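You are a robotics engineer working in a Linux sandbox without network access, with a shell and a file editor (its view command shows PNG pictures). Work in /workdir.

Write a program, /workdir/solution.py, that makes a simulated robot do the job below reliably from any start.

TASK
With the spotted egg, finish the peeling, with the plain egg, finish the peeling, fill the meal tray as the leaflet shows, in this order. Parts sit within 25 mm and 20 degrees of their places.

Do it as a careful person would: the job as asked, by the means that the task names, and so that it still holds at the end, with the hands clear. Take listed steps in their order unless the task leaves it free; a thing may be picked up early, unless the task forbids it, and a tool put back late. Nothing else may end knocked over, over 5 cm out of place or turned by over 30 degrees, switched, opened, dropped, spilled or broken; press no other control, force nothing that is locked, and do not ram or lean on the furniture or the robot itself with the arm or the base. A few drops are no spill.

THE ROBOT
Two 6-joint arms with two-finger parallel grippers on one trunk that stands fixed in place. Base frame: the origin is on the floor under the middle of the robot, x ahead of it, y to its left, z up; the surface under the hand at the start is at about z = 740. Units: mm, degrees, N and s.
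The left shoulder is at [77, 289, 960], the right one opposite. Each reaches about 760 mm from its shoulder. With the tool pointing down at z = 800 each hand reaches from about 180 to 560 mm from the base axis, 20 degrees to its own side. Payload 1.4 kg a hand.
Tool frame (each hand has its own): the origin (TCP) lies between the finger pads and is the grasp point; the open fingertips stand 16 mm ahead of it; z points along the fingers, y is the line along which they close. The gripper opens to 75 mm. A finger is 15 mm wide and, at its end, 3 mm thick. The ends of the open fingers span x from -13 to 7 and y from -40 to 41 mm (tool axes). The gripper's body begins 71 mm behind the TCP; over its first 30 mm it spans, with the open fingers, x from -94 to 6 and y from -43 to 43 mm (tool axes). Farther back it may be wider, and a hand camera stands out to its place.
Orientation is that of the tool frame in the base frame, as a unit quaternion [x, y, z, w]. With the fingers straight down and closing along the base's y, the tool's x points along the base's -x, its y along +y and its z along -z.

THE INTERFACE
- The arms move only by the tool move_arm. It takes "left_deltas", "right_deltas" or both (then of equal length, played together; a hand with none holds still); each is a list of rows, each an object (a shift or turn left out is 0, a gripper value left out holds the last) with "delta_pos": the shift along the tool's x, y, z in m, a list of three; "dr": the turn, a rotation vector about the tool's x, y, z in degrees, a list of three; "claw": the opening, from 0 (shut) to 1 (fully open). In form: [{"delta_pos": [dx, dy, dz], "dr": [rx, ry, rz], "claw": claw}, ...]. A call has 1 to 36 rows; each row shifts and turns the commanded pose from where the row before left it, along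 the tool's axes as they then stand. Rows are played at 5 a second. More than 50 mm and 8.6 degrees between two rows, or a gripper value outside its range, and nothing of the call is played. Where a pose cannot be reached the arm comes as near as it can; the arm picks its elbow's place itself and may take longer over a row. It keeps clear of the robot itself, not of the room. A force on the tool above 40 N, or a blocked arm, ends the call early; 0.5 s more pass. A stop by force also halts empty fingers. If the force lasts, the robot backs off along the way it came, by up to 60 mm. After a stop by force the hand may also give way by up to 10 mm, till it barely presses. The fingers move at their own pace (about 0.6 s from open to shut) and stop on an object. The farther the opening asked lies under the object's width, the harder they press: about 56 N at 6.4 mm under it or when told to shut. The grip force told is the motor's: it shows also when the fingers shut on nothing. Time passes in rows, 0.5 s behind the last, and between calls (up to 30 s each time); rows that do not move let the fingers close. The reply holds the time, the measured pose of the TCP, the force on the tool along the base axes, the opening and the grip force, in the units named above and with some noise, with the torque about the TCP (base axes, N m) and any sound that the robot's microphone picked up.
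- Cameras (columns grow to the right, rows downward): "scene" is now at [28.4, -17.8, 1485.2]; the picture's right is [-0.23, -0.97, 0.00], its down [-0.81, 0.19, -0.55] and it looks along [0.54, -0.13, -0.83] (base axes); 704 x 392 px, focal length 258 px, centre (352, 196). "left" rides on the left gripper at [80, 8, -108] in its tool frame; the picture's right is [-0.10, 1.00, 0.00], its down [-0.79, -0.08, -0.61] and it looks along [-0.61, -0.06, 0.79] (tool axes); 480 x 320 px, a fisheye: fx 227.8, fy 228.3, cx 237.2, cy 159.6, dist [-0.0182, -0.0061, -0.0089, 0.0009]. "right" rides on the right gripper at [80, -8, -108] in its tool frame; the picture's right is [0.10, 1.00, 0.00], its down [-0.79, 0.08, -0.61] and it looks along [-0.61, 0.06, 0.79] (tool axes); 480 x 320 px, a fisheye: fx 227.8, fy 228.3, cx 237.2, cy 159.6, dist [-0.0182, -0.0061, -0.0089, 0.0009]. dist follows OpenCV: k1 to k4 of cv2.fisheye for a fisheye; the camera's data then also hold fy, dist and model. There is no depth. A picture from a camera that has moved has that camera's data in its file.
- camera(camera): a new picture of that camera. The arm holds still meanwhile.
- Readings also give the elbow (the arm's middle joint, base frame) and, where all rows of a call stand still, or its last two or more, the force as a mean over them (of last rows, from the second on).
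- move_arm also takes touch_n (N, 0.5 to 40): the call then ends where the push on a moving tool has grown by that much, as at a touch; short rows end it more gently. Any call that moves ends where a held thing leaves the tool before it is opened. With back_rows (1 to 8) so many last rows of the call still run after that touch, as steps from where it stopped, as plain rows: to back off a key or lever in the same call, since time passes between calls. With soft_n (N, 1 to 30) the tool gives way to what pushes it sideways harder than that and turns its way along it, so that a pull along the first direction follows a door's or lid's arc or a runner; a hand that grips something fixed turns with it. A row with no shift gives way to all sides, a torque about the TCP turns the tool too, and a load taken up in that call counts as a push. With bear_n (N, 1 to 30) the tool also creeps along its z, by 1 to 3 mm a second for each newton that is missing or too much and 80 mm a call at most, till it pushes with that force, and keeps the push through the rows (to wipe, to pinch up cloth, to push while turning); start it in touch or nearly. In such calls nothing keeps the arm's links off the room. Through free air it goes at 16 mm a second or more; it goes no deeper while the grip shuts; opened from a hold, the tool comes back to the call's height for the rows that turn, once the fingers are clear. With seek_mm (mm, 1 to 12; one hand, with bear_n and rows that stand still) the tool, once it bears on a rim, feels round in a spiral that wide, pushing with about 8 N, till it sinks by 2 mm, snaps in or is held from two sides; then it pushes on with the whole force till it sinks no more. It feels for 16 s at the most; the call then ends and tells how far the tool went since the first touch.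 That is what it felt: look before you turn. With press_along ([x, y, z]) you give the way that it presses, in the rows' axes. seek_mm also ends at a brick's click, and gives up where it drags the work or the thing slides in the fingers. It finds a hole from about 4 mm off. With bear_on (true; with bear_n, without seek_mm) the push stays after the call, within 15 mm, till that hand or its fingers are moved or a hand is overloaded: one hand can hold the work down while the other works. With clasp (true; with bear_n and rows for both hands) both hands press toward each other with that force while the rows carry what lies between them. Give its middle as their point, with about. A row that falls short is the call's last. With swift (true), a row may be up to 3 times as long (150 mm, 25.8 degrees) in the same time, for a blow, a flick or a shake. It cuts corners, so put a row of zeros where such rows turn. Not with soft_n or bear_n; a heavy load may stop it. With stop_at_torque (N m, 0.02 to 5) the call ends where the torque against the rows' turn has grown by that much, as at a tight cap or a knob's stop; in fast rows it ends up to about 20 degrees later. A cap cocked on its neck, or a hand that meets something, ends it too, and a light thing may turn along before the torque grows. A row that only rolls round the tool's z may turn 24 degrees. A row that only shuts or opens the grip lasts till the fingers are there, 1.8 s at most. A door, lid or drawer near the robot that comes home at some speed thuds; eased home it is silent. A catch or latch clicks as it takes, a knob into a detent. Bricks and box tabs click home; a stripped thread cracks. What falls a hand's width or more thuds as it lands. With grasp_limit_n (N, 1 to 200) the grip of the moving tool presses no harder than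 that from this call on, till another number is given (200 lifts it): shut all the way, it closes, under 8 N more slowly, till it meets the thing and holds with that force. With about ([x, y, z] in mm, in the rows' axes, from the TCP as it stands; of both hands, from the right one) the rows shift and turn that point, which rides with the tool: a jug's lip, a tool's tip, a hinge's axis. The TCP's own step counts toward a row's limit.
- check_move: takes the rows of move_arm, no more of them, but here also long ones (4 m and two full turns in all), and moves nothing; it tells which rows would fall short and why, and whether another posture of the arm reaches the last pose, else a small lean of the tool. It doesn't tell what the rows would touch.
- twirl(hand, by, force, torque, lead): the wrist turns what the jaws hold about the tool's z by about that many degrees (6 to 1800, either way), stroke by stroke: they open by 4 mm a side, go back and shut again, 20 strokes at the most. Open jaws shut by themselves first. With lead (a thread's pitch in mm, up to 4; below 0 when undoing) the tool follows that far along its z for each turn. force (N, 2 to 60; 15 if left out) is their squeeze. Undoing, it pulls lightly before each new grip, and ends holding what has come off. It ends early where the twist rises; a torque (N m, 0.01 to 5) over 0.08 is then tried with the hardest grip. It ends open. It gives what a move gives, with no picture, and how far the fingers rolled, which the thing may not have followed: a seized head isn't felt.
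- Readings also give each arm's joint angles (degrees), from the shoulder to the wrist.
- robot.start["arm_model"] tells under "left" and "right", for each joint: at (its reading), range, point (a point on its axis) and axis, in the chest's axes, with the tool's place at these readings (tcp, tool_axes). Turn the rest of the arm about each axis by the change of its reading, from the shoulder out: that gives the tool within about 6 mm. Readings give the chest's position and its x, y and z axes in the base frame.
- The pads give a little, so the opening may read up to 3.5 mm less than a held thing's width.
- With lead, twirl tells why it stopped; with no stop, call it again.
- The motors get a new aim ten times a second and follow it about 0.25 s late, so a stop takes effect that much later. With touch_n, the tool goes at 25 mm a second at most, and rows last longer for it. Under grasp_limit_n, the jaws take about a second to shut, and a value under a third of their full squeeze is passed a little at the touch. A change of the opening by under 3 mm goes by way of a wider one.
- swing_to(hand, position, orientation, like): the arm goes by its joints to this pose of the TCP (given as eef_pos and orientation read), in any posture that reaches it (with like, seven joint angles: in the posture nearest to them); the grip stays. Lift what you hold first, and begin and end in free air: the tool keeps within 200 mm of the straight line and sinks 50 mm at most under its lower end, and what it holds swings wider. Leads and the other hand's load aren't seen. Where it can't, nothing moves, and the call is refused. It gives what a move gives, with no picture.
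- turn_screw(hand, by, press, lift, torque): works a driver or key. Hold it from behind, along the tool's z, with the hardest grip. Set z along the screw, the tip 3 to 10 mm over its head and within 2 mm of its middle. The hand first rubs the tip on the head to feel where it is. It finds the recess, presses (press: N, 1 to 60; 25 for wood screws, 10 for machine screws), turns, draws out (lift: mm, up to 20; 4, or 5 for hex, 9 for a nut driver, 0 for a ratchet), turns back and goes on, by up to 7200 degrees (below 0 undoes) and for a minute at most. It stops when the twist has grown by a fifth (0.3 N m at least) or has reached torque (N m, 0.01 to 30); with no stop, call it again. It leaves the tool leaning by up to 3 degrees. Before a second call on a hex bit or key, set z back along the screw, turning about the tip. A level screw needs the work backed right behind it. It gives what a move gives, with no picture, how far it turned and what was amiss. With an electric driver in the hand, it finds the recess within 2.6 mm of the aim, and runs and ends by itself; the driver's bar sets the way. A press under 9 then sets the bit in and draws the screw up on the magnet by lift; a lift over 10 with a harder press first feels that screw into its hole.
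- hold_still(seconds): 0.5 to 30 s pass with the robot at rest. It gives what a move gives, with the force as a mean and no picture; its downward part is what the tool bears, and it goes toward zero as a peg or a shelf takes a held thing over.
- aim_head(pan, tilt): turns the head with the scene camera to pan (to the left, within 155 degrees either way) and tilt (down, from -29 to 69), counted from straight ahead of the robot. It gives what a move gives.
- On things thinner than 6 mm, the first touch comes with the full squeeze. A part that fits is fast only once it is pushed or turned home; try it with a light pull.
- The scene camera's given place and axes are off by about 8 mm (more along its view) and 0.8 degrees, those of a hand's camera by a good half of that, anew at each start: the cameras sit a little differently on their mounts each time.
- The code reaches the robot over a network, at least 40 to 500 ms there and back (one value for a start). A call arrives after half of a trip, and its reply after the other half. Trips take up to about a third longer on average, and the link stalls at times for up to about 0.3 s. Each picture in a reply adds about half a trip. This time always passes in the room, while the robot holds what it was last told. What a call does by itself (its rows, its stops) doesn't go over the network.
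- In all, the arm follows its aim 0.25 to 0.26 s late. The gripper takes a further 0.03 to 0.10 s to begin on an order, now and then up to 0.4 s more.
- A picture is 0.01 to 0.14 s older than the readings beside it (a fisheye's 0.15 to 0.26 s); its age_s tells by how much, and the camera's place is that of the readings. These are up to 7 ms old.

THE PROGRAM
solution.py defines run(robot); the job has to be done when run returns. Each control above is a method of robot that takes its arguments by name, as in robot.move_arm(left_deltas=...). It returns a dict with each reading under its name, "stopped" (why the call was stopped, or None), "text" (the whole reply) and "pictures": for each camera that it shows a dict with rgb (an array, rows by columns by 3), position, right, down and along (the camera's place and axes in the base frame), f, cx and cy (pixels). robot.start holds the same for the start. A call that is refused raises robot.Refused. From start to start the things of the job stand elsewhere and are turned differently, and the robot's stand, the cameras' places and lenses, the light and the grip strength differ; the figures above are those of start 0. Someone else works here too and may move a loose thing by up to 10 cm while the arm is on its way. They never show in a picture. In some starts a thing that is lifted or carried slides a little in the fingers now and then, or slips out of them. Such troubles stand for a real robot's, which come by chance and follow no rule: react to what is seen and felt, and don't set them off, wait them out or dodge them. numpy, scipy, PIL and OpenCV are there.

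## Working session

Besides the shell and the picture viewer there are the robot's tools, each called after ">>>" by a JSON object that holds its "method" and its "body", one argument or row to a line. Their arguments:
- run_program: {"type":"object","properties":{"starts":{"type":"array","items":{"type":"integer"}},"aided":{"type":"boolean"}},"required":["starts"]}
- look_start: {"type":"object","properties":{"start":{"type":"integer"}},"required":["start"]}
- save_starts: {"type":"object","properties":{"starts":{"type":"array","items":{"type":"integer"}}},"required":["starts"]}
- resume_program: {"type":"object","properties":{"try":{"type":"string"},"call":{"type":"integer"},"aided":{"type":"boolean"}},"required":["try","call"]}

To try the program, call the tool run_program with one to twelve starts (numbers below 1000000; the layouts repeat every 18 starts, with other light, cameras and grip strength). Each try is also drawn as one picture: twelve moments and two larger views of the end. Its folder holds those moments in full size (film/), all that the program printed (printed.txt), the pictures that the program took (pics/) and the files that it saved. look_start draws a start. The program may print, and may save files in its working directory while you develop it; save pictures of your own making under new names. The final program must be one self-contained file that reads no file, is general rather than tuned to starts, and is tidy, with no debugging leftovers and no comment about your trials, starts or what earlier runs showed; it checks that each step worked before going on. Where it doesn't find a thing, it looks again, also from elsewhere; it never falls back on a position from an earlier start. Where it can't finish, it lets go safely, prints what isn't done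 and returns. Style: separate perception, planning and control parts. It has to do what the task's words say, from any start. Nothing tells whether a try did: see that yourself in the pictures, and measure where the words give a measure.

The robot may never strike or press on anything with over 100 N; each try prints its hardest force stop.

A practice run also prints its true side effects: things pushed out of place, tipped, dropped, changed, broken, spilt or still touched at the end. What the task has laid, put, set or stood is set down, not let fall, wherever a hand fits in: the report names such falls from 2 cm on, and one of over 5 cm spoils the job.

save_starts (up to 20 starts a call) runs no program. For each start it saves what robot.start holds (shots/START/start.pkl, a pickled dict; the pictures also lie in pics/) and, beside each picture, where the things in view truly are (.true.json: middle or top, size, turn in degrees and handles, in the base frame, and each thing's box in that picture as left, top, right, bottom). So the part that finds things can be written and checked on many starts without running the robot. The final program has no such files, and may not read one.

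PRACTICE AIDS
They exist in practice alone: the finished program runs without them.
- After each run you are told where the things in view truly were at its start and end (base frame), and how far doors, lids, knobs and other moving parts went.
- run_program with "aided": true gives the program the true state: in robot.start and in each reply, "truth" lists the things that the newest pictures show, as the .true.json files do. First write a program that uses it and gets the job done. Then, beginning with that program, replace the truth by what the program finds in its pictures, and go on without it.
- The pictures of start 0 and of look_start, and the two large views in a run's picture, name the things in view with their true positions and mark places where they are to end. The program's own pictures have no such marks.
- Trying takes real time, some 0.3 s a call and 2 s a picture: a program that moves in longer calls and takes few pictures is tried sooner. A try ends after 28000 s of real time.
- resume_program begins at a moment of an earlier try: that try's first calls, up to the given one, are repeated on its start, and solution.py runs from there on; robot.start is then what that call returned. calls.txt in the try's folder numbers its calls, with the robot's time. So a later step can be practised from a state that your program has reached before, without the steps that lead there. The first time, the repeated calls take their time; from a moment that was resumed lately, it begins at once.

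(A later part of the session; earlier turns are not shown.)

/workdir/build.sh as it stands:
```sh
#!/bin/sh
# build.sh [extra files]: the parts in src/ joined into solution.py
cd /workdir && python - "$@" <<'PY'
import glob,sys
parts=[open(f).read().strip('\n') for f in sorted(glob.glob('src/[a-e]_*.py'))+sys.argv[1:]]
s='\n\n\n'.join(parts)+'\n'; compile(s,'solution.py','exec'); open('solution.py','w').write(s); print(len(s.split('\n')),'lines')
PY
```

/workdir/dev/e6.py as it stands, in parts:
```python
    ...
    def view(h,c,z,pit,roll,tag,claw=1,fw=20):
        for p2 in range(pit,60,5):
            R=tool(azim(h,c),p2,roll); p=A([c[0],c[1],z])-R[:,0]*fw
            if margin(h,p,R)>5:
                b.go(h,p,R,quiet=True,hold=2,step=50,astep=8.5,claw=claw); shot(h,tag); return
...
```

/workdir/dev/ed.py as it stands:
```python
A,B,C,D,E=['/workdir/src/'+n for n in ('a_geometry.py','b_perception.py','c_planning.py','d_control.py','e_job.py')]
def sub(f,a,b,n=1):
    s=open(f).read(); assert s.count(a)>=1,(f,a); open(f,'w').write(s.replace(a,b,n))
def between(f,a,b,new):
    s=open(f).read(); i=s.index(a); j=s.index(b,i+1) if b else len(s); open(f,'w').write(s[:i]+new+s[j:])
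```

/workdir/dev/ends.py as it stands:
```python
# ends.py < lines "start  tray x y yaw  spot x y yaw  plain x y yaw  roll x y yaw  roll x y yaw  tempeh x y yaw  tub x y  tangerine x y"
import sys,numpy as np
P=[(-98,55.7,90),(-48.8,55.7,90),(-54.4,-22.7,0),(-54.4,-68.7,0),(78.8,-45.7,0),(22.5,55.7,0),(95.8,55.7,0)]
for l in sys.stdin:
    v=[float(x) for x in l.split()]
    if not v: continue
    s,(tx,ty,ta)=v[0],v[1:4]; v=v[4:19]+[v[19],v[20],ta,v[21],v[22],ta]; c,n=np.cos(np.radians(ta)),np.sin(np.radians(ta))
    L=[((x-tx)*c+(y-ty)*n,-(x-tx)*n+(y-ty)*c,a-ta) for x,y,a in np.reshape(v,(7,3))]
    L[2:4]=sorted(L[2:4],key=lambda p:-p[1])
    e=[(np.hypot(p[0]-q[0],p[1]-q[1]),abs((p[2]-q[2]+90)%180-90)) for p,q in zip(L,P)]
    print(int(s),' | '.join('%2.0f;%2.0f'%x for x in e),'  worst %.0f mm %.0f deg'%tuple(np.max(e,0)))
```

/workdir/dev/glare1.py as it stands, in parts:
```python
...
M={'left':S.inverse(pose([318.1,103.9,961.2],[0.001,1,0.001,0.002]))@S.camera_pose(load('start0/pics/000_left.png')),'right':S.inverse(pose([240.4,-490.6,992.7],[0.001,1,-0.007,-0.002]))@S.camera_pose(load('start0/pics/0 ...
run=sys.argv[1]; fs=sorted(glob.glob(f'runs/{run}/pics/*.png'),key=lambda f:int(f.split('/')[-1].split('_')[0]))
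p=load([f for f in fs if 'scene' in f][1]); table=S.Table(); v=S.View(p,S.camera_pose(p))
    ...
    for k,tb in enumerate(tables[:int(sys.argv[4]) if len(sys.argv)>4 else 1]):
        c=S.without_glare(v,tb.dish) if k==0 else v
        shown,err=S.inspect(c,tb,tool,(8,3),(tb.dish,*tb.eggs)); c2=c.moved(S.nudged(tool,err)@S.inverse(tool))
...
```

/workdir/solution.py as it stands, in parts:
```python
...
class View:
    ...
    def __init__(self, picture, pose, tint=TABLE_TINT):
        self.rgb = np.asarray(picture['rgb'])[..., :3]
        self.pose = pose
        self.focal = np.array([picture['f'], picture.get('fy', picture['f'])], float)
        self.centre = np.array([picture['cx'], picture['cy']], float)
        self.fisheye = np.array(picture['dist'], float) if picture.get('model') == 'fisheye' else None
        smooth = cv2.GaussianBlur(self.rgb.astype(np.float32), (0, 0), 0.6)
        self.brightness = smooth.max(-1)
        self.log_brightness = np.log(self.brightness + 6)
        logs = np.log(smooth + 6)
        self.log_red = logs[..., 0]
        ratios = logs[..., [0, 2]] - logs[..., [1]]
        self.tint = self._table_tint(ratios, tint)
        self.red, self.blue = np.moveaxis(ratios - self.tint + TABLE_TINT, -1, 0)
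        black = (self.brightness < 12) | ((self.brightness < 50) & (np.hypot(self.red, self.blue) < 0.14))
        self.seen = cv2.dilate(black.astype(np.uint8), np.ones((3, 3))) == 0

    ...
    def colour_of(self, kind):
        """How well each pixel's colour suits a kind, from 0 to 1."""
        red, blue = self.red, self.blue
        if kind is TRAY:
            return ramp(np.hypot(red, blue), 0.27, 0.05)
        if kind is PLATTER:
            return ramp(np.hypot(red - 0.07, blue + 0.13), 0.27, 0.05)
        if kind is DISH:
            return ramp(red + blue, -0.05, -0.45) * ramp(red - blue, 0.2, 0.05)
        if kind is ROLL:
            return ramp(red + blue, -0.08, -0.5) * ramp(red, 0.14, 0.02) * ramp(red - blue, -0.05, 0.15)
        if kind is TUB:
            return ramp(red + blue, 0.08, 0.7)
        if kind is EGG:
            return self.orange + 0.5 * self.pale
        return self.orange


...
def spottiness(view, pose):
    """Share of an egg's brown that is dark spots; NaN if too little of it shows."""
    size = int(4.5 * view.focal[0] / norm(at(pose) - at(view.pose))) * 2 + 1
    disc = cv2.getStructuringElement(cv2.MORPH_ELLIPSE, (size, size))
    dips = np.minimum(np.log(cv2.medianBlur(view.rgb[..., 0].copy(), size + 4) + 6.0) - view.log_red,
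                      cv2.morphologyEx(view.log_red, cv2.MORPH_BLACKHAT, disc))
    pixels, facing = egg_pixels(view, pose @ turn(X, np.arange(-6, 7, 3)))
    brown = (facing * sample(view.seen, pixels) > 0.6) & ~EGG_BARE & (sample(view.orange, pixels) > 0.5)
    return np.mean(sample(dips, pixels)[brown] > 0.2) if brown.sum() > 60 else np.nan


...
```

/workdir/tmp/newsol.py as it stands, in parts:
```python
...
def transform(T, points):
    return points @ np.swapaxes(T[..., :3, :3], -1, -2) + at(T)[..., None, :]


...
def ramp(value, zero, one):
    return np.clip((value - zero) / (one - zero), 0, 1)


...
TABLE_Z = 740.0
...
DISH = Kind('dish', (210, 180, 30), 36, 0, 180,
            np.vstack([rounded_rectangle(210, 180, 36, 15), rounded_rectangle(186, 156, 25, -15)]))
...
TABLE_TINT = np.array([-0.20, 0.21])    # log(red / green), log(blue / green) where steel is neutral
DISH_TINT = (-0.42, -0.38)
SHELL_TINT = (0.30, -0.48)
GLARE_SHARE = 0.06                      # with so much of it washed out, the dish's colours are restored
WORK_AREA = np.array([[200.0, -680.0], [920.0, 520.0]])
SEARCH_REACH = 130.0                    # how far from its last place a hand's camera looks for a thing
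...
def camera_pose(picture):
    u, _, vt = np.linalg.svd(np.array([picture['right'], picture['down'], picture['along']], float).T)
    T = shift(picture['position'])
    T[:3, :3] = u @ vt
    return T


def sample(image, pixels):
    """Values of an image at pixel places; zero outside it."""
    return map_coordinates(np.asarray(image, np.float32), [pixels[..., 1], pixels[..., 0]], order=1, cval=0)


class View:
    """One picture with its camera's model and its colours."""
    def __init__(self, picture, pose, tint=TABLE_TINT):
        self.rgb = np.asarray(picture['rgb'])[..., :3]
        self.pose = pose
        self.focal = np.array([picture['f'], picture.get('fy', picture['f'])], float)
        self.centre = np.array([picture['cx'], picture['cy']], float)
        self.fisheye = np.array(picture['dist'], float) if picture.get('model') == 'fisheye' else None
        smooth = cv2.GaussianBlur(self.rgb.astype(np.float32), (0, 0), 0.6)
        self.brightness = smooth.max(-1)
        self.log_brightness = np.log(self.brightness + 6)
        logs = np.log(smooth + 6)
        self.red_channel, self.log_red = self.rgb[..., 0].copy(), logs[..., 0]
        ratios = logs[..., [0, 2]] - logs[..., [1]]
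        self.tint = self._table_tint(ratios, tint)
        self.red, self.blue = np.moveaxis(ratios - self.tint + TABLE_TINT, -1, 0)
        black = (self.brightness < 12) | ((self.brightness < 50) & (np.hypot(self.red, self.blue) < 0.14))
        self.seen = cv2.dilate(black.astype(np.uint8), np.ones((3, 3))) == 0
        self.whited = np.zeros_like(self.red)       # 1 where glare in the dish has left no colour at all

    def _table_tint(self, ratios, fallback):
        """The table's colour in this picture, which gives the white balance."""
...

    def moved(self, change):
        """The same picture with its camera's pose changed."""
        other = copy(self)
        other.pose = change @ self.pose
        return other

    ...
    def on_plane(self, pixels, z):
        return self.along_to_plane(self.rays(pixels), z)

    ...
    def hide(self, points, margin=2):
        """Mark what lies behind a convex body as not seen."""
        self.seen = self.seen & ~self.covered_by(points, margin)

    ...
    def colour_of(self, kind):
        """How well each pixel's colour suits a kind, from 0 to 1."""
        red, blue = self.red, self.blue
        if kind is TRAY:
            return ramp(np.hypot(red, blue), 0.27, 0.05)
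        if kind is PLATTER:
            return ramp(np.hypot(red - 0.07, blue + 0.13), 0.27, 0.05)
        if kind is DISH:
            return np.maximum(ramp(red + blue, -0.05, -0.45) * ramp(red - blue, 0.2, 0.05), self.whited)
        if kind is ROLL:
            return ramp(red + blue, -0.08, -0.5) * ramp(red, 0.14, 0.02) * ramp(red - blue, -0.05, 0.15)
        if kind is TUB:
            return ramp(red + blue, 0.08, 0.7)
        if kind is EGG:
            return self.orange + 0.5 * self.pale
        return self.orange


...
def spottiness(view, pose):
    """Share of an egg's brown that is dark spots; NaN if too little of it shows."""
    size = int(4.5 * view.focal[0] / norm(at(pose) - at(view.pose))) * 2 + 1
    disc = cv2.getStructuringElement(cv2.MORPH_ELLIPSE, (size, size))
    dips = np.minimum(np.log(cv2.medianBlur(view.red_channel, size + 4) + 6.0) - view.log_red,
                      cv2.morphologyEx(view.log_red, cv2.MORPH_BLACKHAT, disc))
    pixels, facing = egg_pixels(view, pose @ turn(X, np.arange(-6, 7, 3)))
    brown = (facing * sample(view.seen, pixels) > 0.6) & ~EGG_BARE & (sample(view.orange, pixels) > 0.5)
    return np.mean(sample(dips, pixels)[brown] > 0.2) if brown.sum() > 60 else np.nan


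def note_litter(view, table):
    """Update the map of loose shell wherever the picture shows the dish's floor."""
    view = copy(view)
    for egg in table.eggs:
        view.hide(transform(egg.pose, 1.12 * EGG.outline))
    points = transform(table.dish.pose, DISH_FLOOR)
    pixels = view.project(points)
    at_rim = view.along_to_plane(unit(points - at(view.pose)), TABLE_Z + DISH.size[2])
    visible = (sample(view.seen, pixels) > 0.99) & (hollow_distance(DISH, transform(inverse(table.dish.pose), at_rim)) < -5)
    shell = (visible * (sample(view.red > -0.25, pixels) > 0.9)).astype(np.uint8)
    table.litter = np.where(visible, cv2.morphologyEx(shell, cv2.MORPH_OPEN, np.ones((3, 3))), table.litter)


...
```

```bash
cd /workdir && cp tmp/src_069/*.py src/ && python - <<'EOF'
import sys; sys.path.insert(0,'dev')
from ed import *
sub(B,'''        self.seen = cv2.dilate(black.astype(np.uint8), np.ones((3, 3))) == 0
''','''        self.seen = cv2.dilate(black.astype(np.uint8), np.ones((3, 3))) == 0
        self.whited = np.zeros_like(self.red)       # 1 where glare in the dish has left no colour at all
        self._undo_glare(smooth)
''')
sub(B,'''    def moved(self, change):
''','''    def _dish_region(self, smooth):
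        """The convex region round the largest green patches on the table and the bright ones that join them."""
        green = self.colour_of(DISH) > 0.8
        bright = cv2.morphologyEx(np.uint8((self.colour_of(DISH) > 0.3) | (smooth[..., 1] > 222)), cv2.MORPH_OPEN, np.ones((3, 3)))
        count, labels, _, middles = cv2.connectedComponentsWithStats(bright)
        ground = self.on_plane(np.nan_to_num(middles), TABLE_Z)[:, :2]
        areas = np.bincount(labels[green & (labels > 0)], minlength=count) * ((ground > WORK_AREA[0]) & (ground < WORK_AREA[1])).all(1)
        region = np.zeros_like(bright)
        if areas.max() > 200:
            cv2.fillConvexPoly(region, cv2.convexHull(cv2.findNonZero(np.uint8(areas > areas.max() / 5)[labels])), 1)
        return cv2.dilate(region, np.ones((3, 3))) > 0

    def _undo_glare(self, smooth):
        """Restore the colours in a dish that strong light has washed out. The channels that are not clipped
        tell them: the dish's green still falls short of white in red, and the shell's brown in blue."""
        inside = self._dish_region(smooth)
        self.share = 0
        if not inside.any():
            return
        white = np.percentile(smooth[inside], 98, axis=0)
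        no_red, no_green, no_blue = np.moveaxis(np.float32(white.clip(max(*white, 236) - 8)) - smooth, -1, 0)
        green = inside * ramp(no_green, 16, 9) * ramp(no_red - no_green, 4, 12) * ramp(no_red - 0.6 * no_blue, 0, 6)
        self.share = np.mean((green * (no_red < 45))[inside])
        if self.share < GLARE_SHARE:
            return
        brown = inside * ramp(no_red, 14, 7) * ramp(no_blue - no_red, 8, 18) * (1 - green)
        self.whited = inside * ramp(np.max([no_red, no_green, no_blue], 0), 22, 14) * (1 - green - brown)
        kept = 1 - green - brown - self.whited
        self.red, self.blue = (kept * plane + green * of_dish + brown * of_shell
                               for plane, of_dish, of_shell in zip((self.red, self.blue), DISH_TINT, SHELL_TINT))
        red = np.maximum(smooth[..., 0] * (1 - 0.3 * green), brown * smooth[..., 2] * np.exp(np.subtract(*SHELL_TINT)))
        self.red_channel = np.uint8(0.45 * red)
        self.log_red = np.log(self.red_channel + np.float32(6))

    def moved(self, change):
''')
sub(B,'''            return ramp(red + blue, -0.05, -0.45) * ramp(red - blue, 0.2, 0.05)
''','''            return np.maximum(ramp(red + blue, -0.05, -0.45) * ramp(red - blue, 0.2, 0.05), self.whited)
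''')
sub(B,'''        self.log_red = logs[..., 0]
''','''        self.red_channel, self.log_red = self.rgb[..., 0].copy(), logs[..., 0]
''')
sub(B,'cv2.medianBlur(view.rgb[..., 0].copy(), size + 4)','cv2.medianBlur(view.red_channel, size + 4)')
sub(B,'(sample(view.red > -0.25, pixels) > 0.9)','(sample((view.red > -0.25) & (view.whited < 0.2), pixels) > 0.9)')
sub(B,'''WORK_AREA =''','''DISH_TINT = (-0.42, -0.38)
SHELL_TINT = (0.30, -0.48)
GLARE_SHARE = 0.06                      # with so much of it washed out, the dish's colours are restored
WORK_AREA =''')
EOF
cat > dev/nb.sh <<'EOF'
cd /workdir; ./build.sh; cp solution.py tmp/newsol.py; cp tmp/solution_069.py solution.py
EOF
sh dev/nb.sh
sed -i "s/c=S.without_glare(v,tb.dish) if k==0 else v/S.GLARE_SHARE=G if k==0 else 9; c=S.View(p,S.camera_pose(p)); S.hide_hand(c,tool,75)/; s/^run=sys.argv\[1\]/G=S.GLARE_SHARE; run=sys.argv[1]/" dev/glare1.py
time python dev/glare1.py 070_start307 2 70
```

```text
2830 lines
[('dish', array([535.9, 235.2, 755. ])), ('spotted egg', array([533.7, 189.4, 765. ])), ('plain egg', array([537.7, 274.4, 765. ]))]
014_l share 0.19 dish[541 221] spot[544 262]y-3 up[-0.  -0.4  0.9] sp0.11 plai[542 177]y1 up[-0.  -0.4  0.9] sp0.00 litter 0
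032_l share 0.18 dish[543 224] spot[545 265]y-12 up[ 0.  -0.4  0.9] sp0.13 plai[543 181]y3 up[ 0.  -0.4  0.9] sp0.00 litter 124
053_l share 0.15 dish[542 224] spot[545 265]y-9 up[ 0.  -0.4  0.9] sp0.15 plai[539 181]y4 up[ 0.  -0.4  0.9] sp0.00 litter 24
071_l share 0.13 dish[543 226] spot[541 266]y-13 up[ 0.  -0.4  0.9] sp0.11 plai[538 183]y4 up[ 0.  -0.4  0.9] sp0.03 litter 468
082_l share 0.16 dish[543 230] spot[544 272]y-14 up[ 0.  -0.4  0.9] sp0.05 plai[540 189]y10 up[-0.  -0.4  0.9] sp0.07 litter 308
114_l share 0.15 dish[543 225] spot[547 266]y-10 up[ 0.  -0.4  0.9] sp0.07 plai[540 181]y9 up[-0.  -0.4  0.9] sp0.02 litter 60
133_l share 0.23 dish[543 231] spot[546 272]y-11 up[ 0.  -0.4  0.9] sp0.08 plai[543 189]y10 up[-0.  -0.4  0.9] sp0.00 litter 56
167_l share 0.15 dish[541 228] spot[542 270]y-12 up[ 0.  -0.4  0.9] sp0.08 plai[539 187]y10 up[-0.  -0.4  0.9] sp0.00 litter 56
177_l share 0.23 dish[541 229] spot[545 271]y-13 up[ 0.  -0.4  0.9] sp0.10 plai[541 187]y10 up[-0.  -0.4  0.9] sp0.01 litter 32
184_l share 0.19 dish[541 230] spot[545 272]y-12 up[ 0.  -0.4  0.9] sp0.10 plai[541 188]y10 up[ 0.  -0.4  0.9] sp0.02 litter 32
204_l share 0.16 dish[541 224] spot[543 272]y-12 up[ 0.  -0.4  0.9] sp0.04 NO-plai litter 32
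211_l share 0.09 dish[543 225] spot[542 266]y-14 up[ 0.  -0.4  0.9] sp0.07 NO-plai litter 24
222_l share 0.16 dish[542 229] spot[545 275]y-13 up[ 0.  -0.4  0.9] sp0.05 plai[525 208]y68 up[-0.1 -0.6  0.8] sp0.00 litter 24
235_l share 0.12 dish[539 221] spot[537 263]y-15 up[ 0.  -0.4  0.9] sp0.01 plai[518 198]y67 up[-0.  -0.5  0.9] spnan litter 140
248_l share 0.11 dish[539 226] spot[539 267]y-18 up[ 0.1 -1.  -0.1] sp0.05 plai[519 211]y71 up[-0.  -0.5  0.9] sp0.00 litter 196
257_l share 0.06 dish[545 230] spot[543 274]y-23 up[-0.1 -0.5  0.9] sp0.06 NO-plai litter 1712
268_l share 0.14 dish[545 231] NO-spot plai[525 205]y69 up[-0.  -0.5  0.9] spnan litter 1048
275_l share 0.12 dish[546 230] NO-spot plai[525 202]y68 up[-0.  -0.5  0.9] spnan litter 1032
287_l share 0.13 dish[547 230] spot[590 281]y-45 up[ 0.  -0.2  1. ] sp0.08 plai[525 204]y68 up[-0.  -0.5  0.9] spnan litter 892
297_l share 0.19 dish[545 225] spot[589 276]y-41 up[-0.  -0.2  1. ] sp0.04 plai[526 201]y68 up[-0.  -0.5  0.9] spnan litter 60
309_l share 0.11 dish[545 226] spot[589 276]y-41 up[-0.  -0.2  1. ] sp0.06 plai[525 201]y68 up[ 0.  -0.5  0.9] spnan litter 60
319_l share 0.12 dish[542 227] spot[587 275]y-41 up[-0.  -0.2  1. ] sp0.05 plai[520 197]y67 up[ 0.  -0.5  0.9] spnan litter 60
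340_l share 0.13 dish[545 230] NO-spot plai[524 198]y67 up[ 0.  -0.5  0.9] spnan litter 60
356_l share 0.11 dish[546 229] spot[559 194]y-34 up[0.  0.7 0.7] sp0.07 NO-plai litter 876
362_l share 0.09 dish[545 230] spot[546 152]y-37 up[-0.   0.9  0.5] sp0.00 NO-plai litter 780
368_l share 0.16 dish[546 231] NO-spot NO-plai litter 600
383_l share 0.15 dish[548 226] NO-spot plai[532 201]y67 up[ 0.  -0.5  0.9] sp0.00 litter 2312
399_l share 0.13 dish[546 224] NO-spot plai[528 198]y67 up[-0.  -0.5  0.9] sp0.00 litter 1976
real	0m22.770s
user	0m22.540s
sys	0m0.207s
```

View /workdir/tmp/a.png

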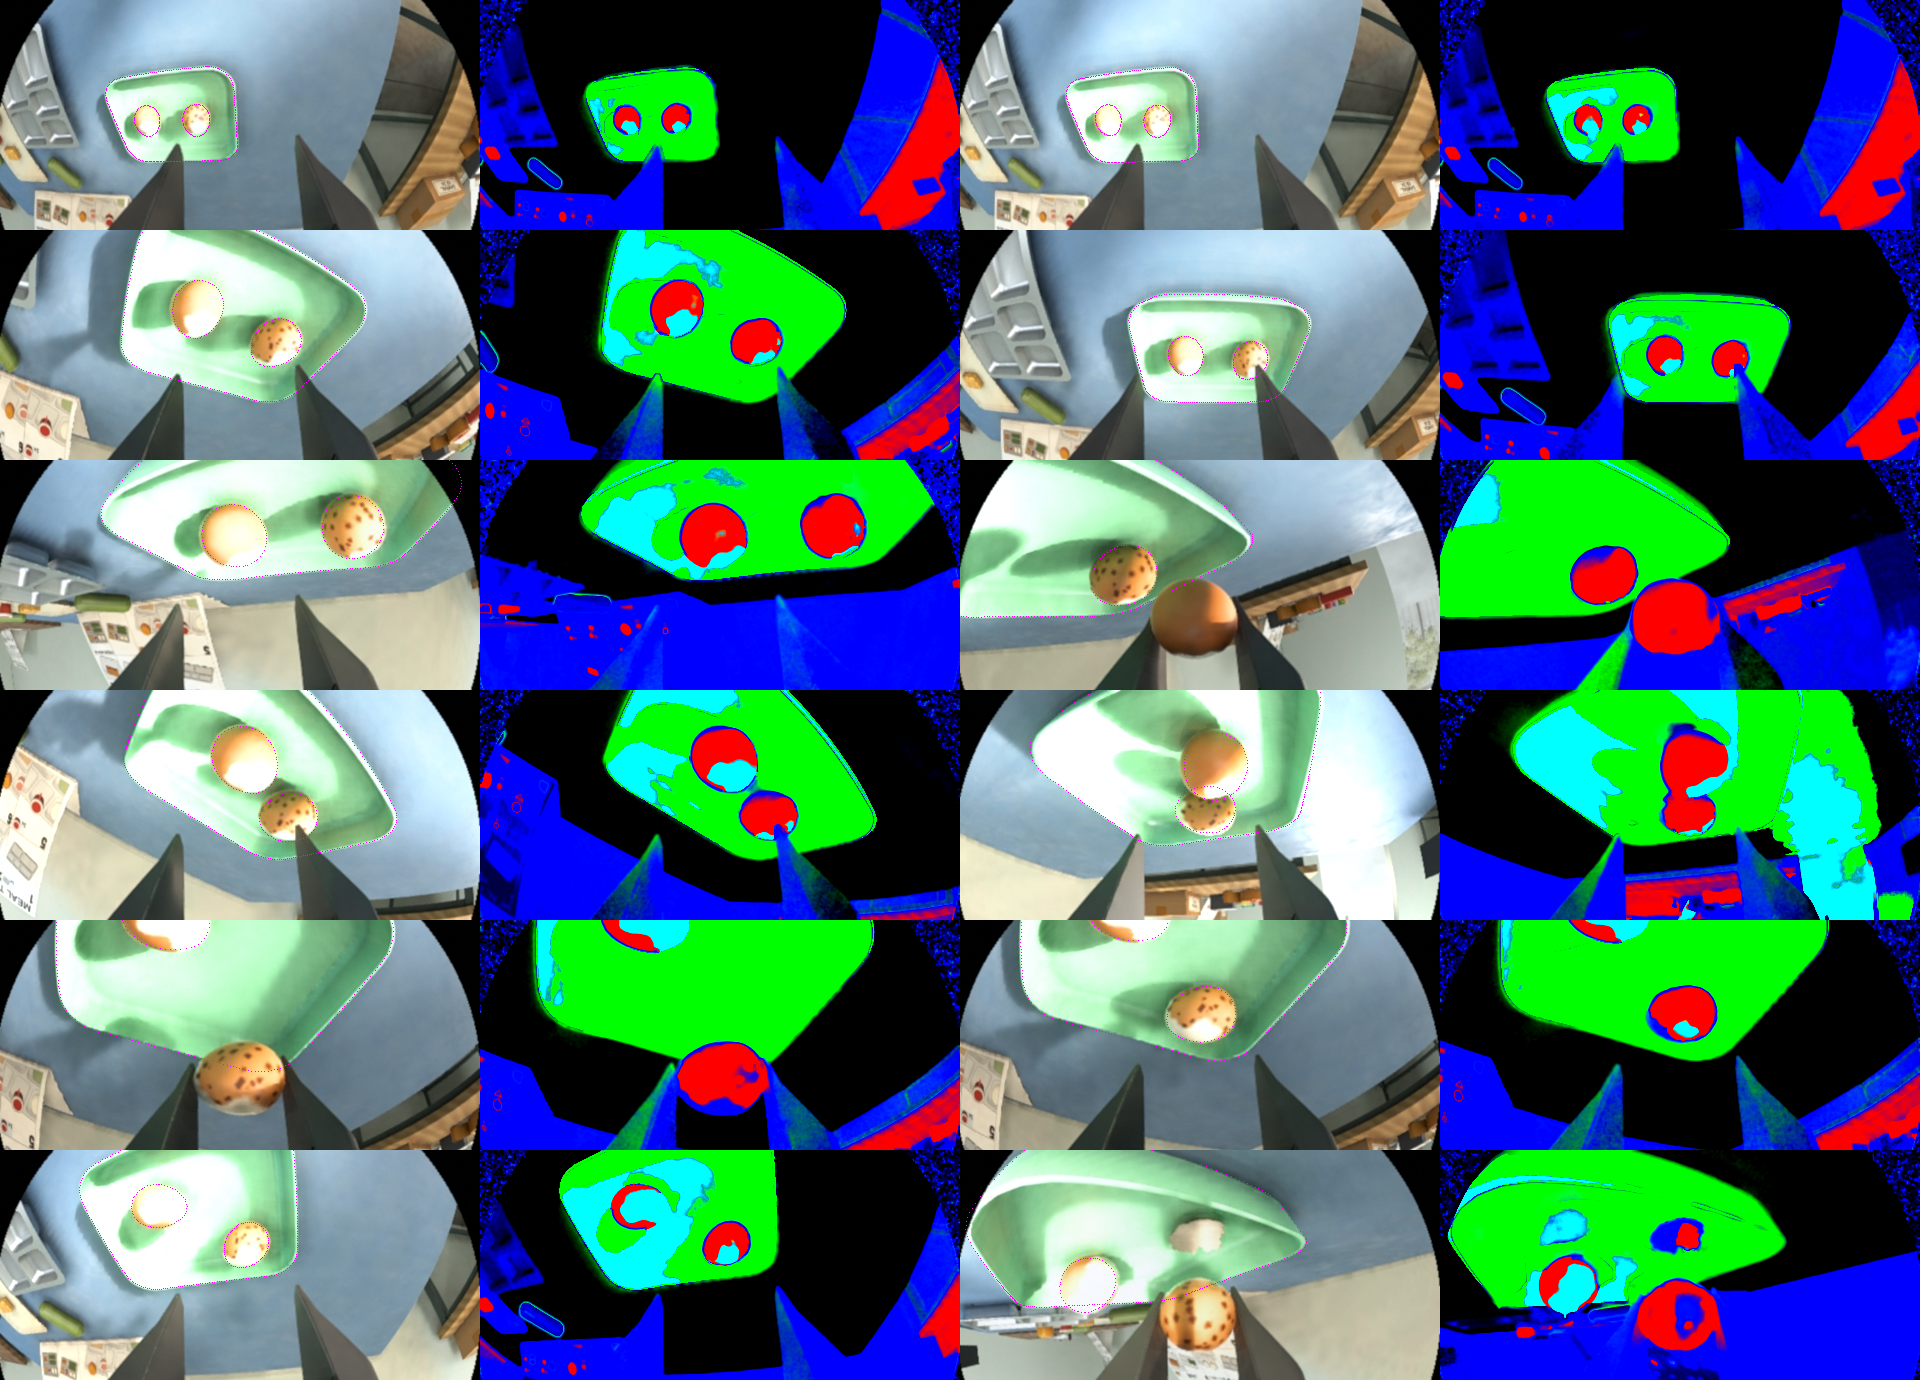

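```bash
cd /workdir && python - <<'EOF'
import sys; sys.path.insert(0,'dev')
from ed import *
sub(B,'brown * smooth[..., 2] * np.exp','(brown + self.whited) * smooth[..., 2] * np.exp')
sub(B,'(sample((view.red > -0.25) & (view.whited < 0.2), pixels) > 0.9)','(sample(view.red > -0.25, pixels) > 0.9)')
sub(B,'''    view = copy(view)
    for egg in table.eggs:
        view.hide(transform(egg.pose, 1.12''','''    view = copy(view)
    view.seen = view.seen & (view.whited < 0.2)
    for egg in table.eggs:
        view.hide(transform(egg.pose, 1.12''')
EOF
sh dev/nb.sh
cat > dev/glare2.py <<'EOF'
import sys,glob,json,cv2,numpy as np
sys.path.insert(0,'/workdir/tmp')
import newsol as S
def load(f):
    j=json.load(open(f[:-3]+'json')); j['rgb']=cv2.imread(f)[...,::-1].copy(); return j
for d in sys.argv[1:]:
    fs=sorted(glob.glob(d+'/pics/*.png'),key=lambda f:int(f.split('/')[-1].split('_')[0]))
    if not fs: continue
    fs=fs[:4]+fs[4::max(1,len(fs)//14)]
    sh=np.array([S.View(p,S.camera_pose(p)).share for p in map(load,fs)])
    if sh.max()>0.03: print(d,len(fs),'max %.2f'%sh.max(),'over',(sh>0.06).sum(),' '.join('%s:%.2f'%(f.split('/')[-1][:5],s) for f,s in zip(fs,sh) if s>0.04),flush=True)
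print('done',len(sys.argv)-1)
EOF
(timeout 100 python dev/glare2.py $(ls -d runs/*/ | tail -60) shots/* > tmp/g2.txt 2>&1 &) ; python dev/glare1.py 070_start307 1 48 | sed -E 's/up\[[^]]*\]//g'; sleep 25; cat tmp/g2.txt
```

```text
2831 lines
[('dish', array([535.9, 235.2, 755. ])), ('spotted egg', array([533.8, 189.4, 765. ])), ('plain egg', array([538.4, 275.2, 765. ]))]
014_l share 0.19 dish[541 221] spot[544 262]y-4  sp0.11 plai[542 176]y-3  sp0.00 litter 0
032_l share 0.18 dish[543 224] spot[546 265]y-9  sp0.08 plai[543 181]y-1  sp0.00 litter 120
040_l share 0.15 dish[544 226] spot[543 266]y-13  sp0.13 plai[540 182]y1  sp0.00 litter 604
053_l share 0.15 dish[542 224] spot[543 265]y-10  sp0.06 plai[539 181]y4  sp0.00 litter 96
071_l share 0.13 dish[543 226] spot[542 265]y-13  sp0.12 plai[539 183]y4  sp0.00 litter 548
079_l share 0.20 dish[543 229] spot[545 272]y-14  sp0.09 plai[542 188]y5  sp0.00 litter 308
082_l share 0.16 dish[543 230] spot[544 272]y-14  sp0.05 plai[540 189]y6  sp0.00 litter 308
105_l share 0.16 dish[542 223] spot[543 265]y-15  sp0.06 plai[540 182]y6  sp0.00 litter 276
114_l share 0.15 dish[541 224] spot[544 265]y-11  sp0.05 plai[538 180]y7  sp0.00 litter 144
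133_l share 0.23 dish[543 231] spot[546 272]y-12  sp0.08 plai[541 187]y5  sp0.00 litter 100
164_l share 0.14 dish[541 227] spot[542 267]y-15  sp0.06 plai[538 185]y5  sp0.00 litter 100
167_l share 0.15 dish[541 228] spot[543 270]y-16  sp0.07 plai[539 187]y5  sp0.00 litter 100
174_l share 0.13 dish[541 232] spot[542 273]y-17  sp0.02 plai[538 191]y5  sp0.00 litter 100
177_l share 0.23 dish[541 229] spot[546 271]y-18  sp0.11 plai[542 187]y5  sp0.00 litter 68
181_l share 0.24 dish[541 224] spot[542 266]y-17  sp0.08 plai[540 183]y6  sp0.00 litter 68
184_l share 0.19 dish[541 230] spot[544 272]y-17  sp0.06 plai[541 188]y6  sp0.00 litter 68
190_l share 0.18 dish[539 227] spot[542 268]y-18  sp0.14 plai[538 186]y5  sp0.00 litter 144
204_l share 0.16 dish[541 224] spot[546 275]y-17  sp0.09 NO-plai litter 132
207_l share 0.10 dish[544 226] spot[541 267]y-18  sp0.14 NO-plai litter 124
211_l share 0.09 dish[543 225] spot[541 267]y-16  sp0.13 NO-plai litter 116
215_l share 0.12 dish[543 226] spot[544 281]y-22  sp0.03 NO-plai litter 1848
222_l share 0.16 dish[542 229] spot[545 275]y-18  sp0.04 plai[524 208]y67  sp0.00 litter 652
229_l share 0.15 dish[542 223] spot[542 263]y-16  sp0.11 plai[522 198]y67  spnan litter 480
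235_l share 0.12 dish[539 221] spot[537 263]y-15  sp0.03 plai[517 198]y66  spnan litter 440
242_l share 0.16 dish[542 224] spot[542 264]y-16  sp0.12 plai[522 200]y68  spnan litter 508
248_l share 0.11 dish[539 226] spot[537 270]y47  sp0.04 plai[520 212]y70  sp0.00 litter 584
251_l share 0.08 dish[542 231] spot[542 274]y-17  sp0.07 plai[523 208]y68  sp0.00 litter 584
257_l share 0.06 dish[545 230] spot[543 274]y-16  sp0.05 NO-plai litter 2300
265_l share 0.21 dish[545 230] NO-spot plai[527 204]y66  spnan litter 2240
268_l share 0.14 dish[545 231] NO-spot plai[525 205]y68  spnan litter 616
272_l share 0.21 dish[545 229] NO-spot plai[527 204]y67  sp0.00 litter 1828
275_l share 0.12 dish[546 229] NO-spot plai[525 203]y67  spnan litter 424
278_l share 0.15 dish[545 233] NO-spot plai[526 206]y68  sp0.00 litter 1480
runs/059_start259/ 20 max 0.06 over 0 337_r:0.06
runs/060_start267/ 19 max 0.05 over 0 468_r:0.05
runs/060_start269/ 18 max 0.05 over 0 750_r:0.05
runs/066_start292/ 19 max 0.13 over 1 409_r:0.13
runs/070_start302/ 18 max 0.08 over 1 487_r:0.08
runs/070_start307/ 19 max 0.24 over 19 000_s:0.13 000_l:0.21 000_r:0.18 005_s:0.18 007_s:0.17 032_l:0.18 057_l:0.21 095_s:0.18 119_r:0.10 155_s:0.17 181_l:0.24 222_l:0.16 251_l:0.08 287_l:0.13 315_l:0.10 362_l:0.09 390_s:0.16 415_r:0.08 441_s:0.18
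shots/13 3 max 0.05 over 0 000_r:0.05
```

```bash
cd /workdir && cat > dev/glare3.py <<'EOF'
import sys,glob,json,cv2,numpy as np
sys.path.insert(0,'/workdir/tmp')
import newsol as S
def load(f):
    j=json.load(open(f[:-3]+'json')); j['rgb']=cv2.imread(f)[...,::-1].copy(); return j
rows=[]
for f in sys.argv[1:]:
    p=load(f); r=[p['rgb']]
    for g in (9,0):
        S.GLARE_SHARE=g; v=S.View(p,S.camera_pose(p)); r.append((np.dstack([v.orange,v.colour_of(S.DISH),v.pale])*255).clip(0,255).astype(np.uint8))
    rows.append(np.hstack([cv2.resize(x,(480,320)) for x in r])[:230])
cv2.imwrite('tmp/a.png',np.vstack(rows)[...,::-1])
EOF
python dev/glare3.py runs/066_start292/pics/409_right.png runs/070_start302/pics/487_right.png runs/059_start259/pics/337_right.png runs/070_start307/pics/257_left.png; cat tmp/g2.txt | tail -3; ./build.sh dev/trace.py
```

```text
runs/070_start307/ 19 max 0.24 over 19 000_s:0.13 000_l:0.21 000_r:0.18 005_s:0.18 007_s:0.17 032_l:0.18 057_l:0.21 095_s:0.18 119_r:0.10 155_s:0.17 181_l:0.24 222_l:0.16 251_l:0.08 287_l:0.13 315_l:0.10 362_l:0.09 390_s:0.16 415_r:0.08 441_s:0.18
shots/13 3 max 0.05 over 0 000_r:0.05
done 98
2928 lines
```

View /workdir/tmp/a.png

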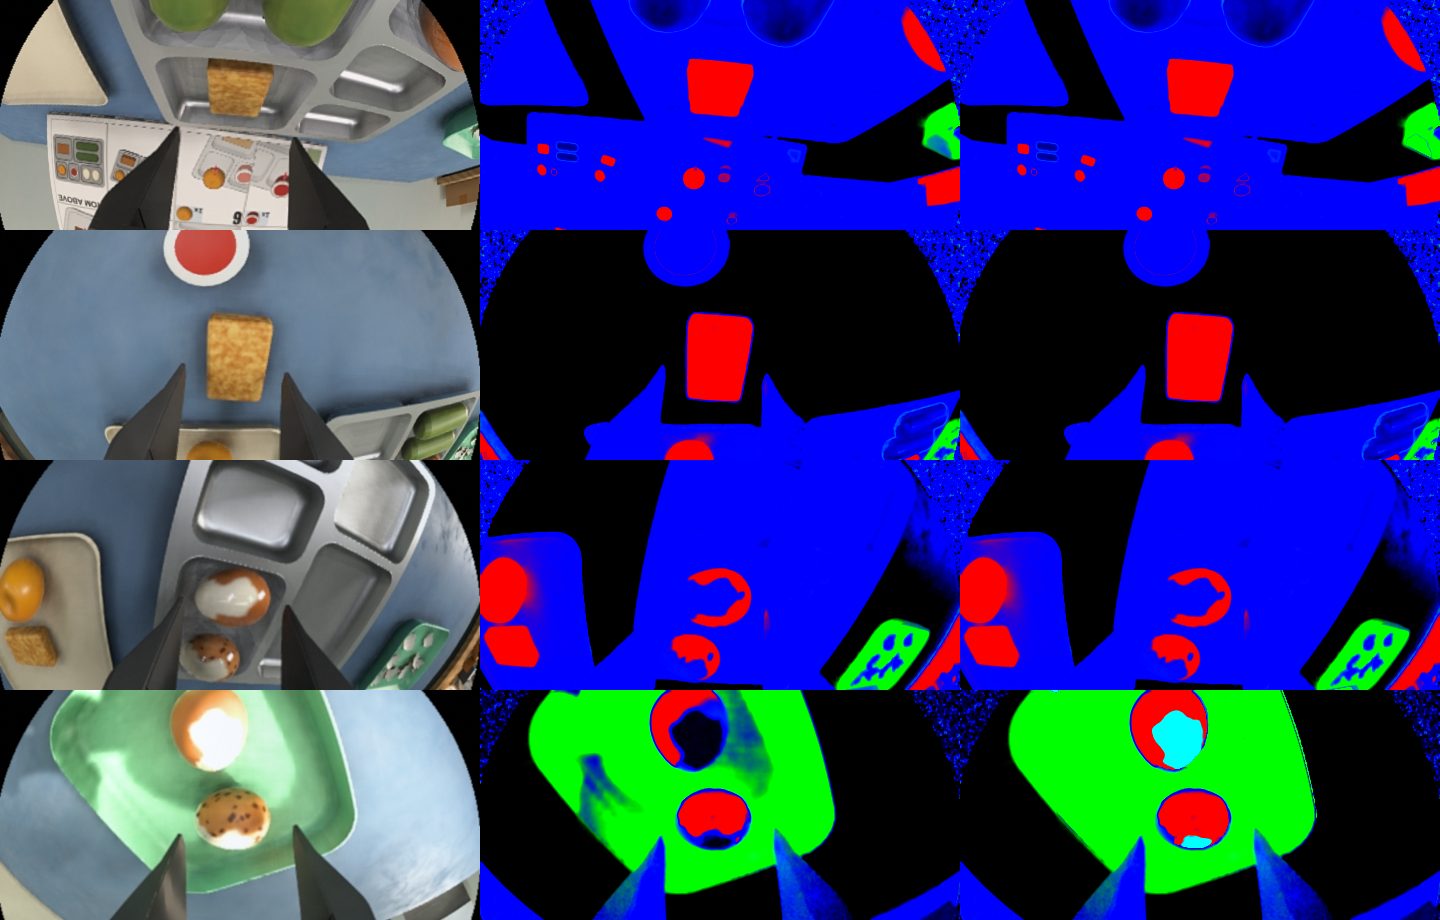

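>>> {"method": "run_program", "body": {
  "starts": [307],
  "aided": true
}}

```text
start 307: the program ran to its end; ended at 996 s after 725 calls; force stops 0; side effects: none; picture: runs/071_start307/film.png
truly, at the start (base frame, mm): spotted egg middle [540.0, 270.0, 765.0], turned -16.0 degrees; plain egg middle [535.0, 188.0, 765.0], turned 9.0 degrees; steel meal tray middle [435.0, -86.0, 753.0], turned -4.0 degrees; rice cake roll middle [569.0, -483.0, 758.0], turned 22.0 degrees; rice cake roll middle [672.0, -114.0, 758.0], turned 29.0 degrees; fried tempeh middle [586.0, -329.0, 753.0], turned -96.0 degrees; chilli sauce tub middle [525.0, -377.0, 758.0], turned -90.0 degrees; tangerine middle [457.0, -305.0, 767.0], turned -90.0 degrees; green peeling dish middle [540.0, 230.0, 755.0], turned -90.0 degrees; serving platter middle [565.0, -325.0, 747.0], turned -90.0 degrees
truly, at the end (base frame, mm): spotted egg middle [334.0, -22.0, 765.0], turned 87.0 degrees; plain egg middle [397.0, -23.0, 765.0], turned 87.0 degrees; steel meal tray middle [435.0, -87.0, 753.0], turned -4.0 degrees; rice cake roll middle [380.0, -102.0, 762.0], turned -9.0 degrees; rice cake roll middle [374.0, -144.0, 762.0], turned -4.0 degrees; fried tempeh middle [507.0, -137.0, 753.0], turned 176.0 degrees; chilli sauce tub middle [462.0, -32.0, 758.0], turned -108.0 degrees; tangerine middle [530.0, -39.0, 767.0], turned -32.0 degrees; serving platter middle [565.0, -325.0, 747.0], turned -90.0 degrees; green peeling dish middle [541.0, 225.0, 755.0], turned -89.0 degrees
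Setback: no room to set the spotted egg down
Setback: the left arm stopped: stopped in row 2 (left hand): the held thing left the tool; the commanded pose is now the measured one
Setback: no way to get at the plain egg
Setback: the plain egg is not where it was expected
Setback: the spotted egg is not where it was expected
Setback: the spotted egg is not where it was expected
Setback: the spotted egg is not where it was expected
Setback: the plain egg is not where it was expected
Both eggs are peeled and the tray is filled.
```

```bash
cd /workdir && cp tmp/solution_069.py solution.py; python dev/ends.py <<EOF
307 435 -87 -4 334 -22 87 397 -23 87 380 -102 -9 374 -144 -4 507 -137 176 462 -32 530 -39
EOF
grep -nE "SETBACK|MISSING|RUB|PEELED|SERVED|area" runs/071_start307/trace.txt | cut -c1-210; python - <<'EOF'
import glob,cv2,numpy as np,pickle
L=pickle.load(open('/workdir/runs/071_start307/looks.pkl','rb'))
idx=[i for i,l in enumerate(L) if set(l['wanted'])-set(l['shown'])]
d=[i for i,l in enumerate(L) if 'dish' in l['shown']]
idx=idx[:6]+d[-18::3]
ims=[]
for i in idx[:12]:
    im=cv2.imdecode(L[i]['jpg'],1); cv2.putText(im,'#%d'%i,(3,14),0,.5,(0,255,255),1); ims.append(im[:260])
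while len(ims)%4: ims.append(0*ims[0])
cv2.imwrite('/workdir/tmp/a.png',np.vstack([np.hstack(ims[i:i+4]) for i in range(0,len(ims),4)]))
EOF
```

```text
307  8; 1 |  8; 1 |  4; 5 |  8; 0 |  4; 0 |  1; 0 |  5; 0   worst 8 mm 5 deg
10: 26 t34 area [0.]
13: 38 t49 area [292.]
16: 51 t67 area [380.]
21: 65 t87 area [1514.6]
22: 65 t87 RUB spotted egg [0. 1. 1.] up [ 0.2 -6.5  7.6]
29: 80 t109 SETBACK no room to set the spotted egg down
46:129 t168 RUB spotted egg [0. 1. 1.] up [0.1 3.5 9.4]
53:143 t189 area [300.2]
56:157 t207 area [251.3]
59:170 t224 area [1741.4]
63:182 t244 area [1398.2]
64:182 t244 RUB spotted egg [0. 0. 1.] up [0.2 1.3 9.9]
73:202 t268 RUB spotted egg [0 0 0] up [ 0.2 -2.7  9.6]
74:202 t268 PEELED spotted egg True
81:217 t289 area [392.4]
84:230 t306 area [598.4]
87:244 t325 area [534.9]
91:256 t344 area [672.]
92:256 t344 RUB plain egg [0.4 1.  1. ] up [-0.4 -3.7  9.3]
99:270 t361 area [348.6]
102:282 t377 area [242.6]
105:295 t394 area [248.7]
109:307 t408 area [52.3]
110:307 t408 RUB plain egg [-0.2  1.   1. ] up [ 0.6 -6.3  7.8]
117:326 t437 area [348.]
120:337 t451 area [209.7]
123:350 t466 area [1043.2]
127:362 t485 area [901.7]
128:362 t485 RUB plain egg [-0.2  0.   1. ] up [-0.4 -3.7  9.3]
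135:384 t515 SETBACK the left arm stopped: stopped in row 2 (left hand): the held thing left the tool; the commanded pose is now the measured one
139:394 t526 SETBACK no way to get at the plain egg
151:426 t562 RUB plain egg [-0.2  0.   1. ] up [-0.2  0.8 10. ]
153:429 t568 look#61 l[516, 156, 826](r478 c74 l6 t0) bias [ 0.7  0.7 -0.4] by [0.4 0.6 0.1] dish(0,-0,0;2) MISSING plain egg cpu0.3
154:429 t568 SETBACK the plain egg is not where it was expected
168:474 t624 RUB plain egg [-0.2  0.  -0.1] up [-0.5  1.3  9.9]
169:474 t624 PEELED plain egg True
173:480 t634 look#67 l[496, 266, 830](r437 c10 l0 t0) bias [-0.7  1.4 -1. ] by [-0.2  1.  -0.5] dish(3,1,0;2) MISSING spotted egg cpu0.7
174:480 t634 SETBACK the spotted egg is not where it was expected
179:489 t644 look#69 l[500, 261, 833](r441 c9 l29 t0) bias [ 0.9  1.1 -0.1] by [0.4 1.1 0.2] dish(-2,-3,0;2) MISSING spotted egg cpu0.5
180:489 t644 SETBACK the spotted egg is not where it was expected
185:498 t656 look#71 l[502, 263, 832](r444 c10 l0 t0) bias [-1.1  1.  -1.5] by [ 1.1  1.1 -0.1] dish(2,0,0;2) MISSING spotted egg cpu0.3
186:498 t656 SETBACK the spotted egg is not where it was expected
198:534 t704 SERVED spotted egg [-6.9  0.6  4.9]
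201:542 t713 look#78 l[514, 169, 795](r472 c-20 l34 t-8) bias [-0.9  1.9 -2.2] by [-2.4  1.4 -0.6] dish(4,2,0;-1) MISSING plain egg cpu0.5
202:542 t713 SETBACK the plain egg is not where it was expected
214:578 t762 SERVED plain egg [6.4 3.9 3.3]
223:603 t806 SERVED first roll [ 0.8 -2.7  0.2]
232:631 t844 SERVED second roll [-0.3  7.8  1.3]
241:656 t882 SERVED tempeh [-1.7  1.   0.2]
251:681 t915 SERVED tub [  0.3   0.7 -15.2]
260:706 t948 SERVED tangerine [-4.7  0.3 60.2]
```

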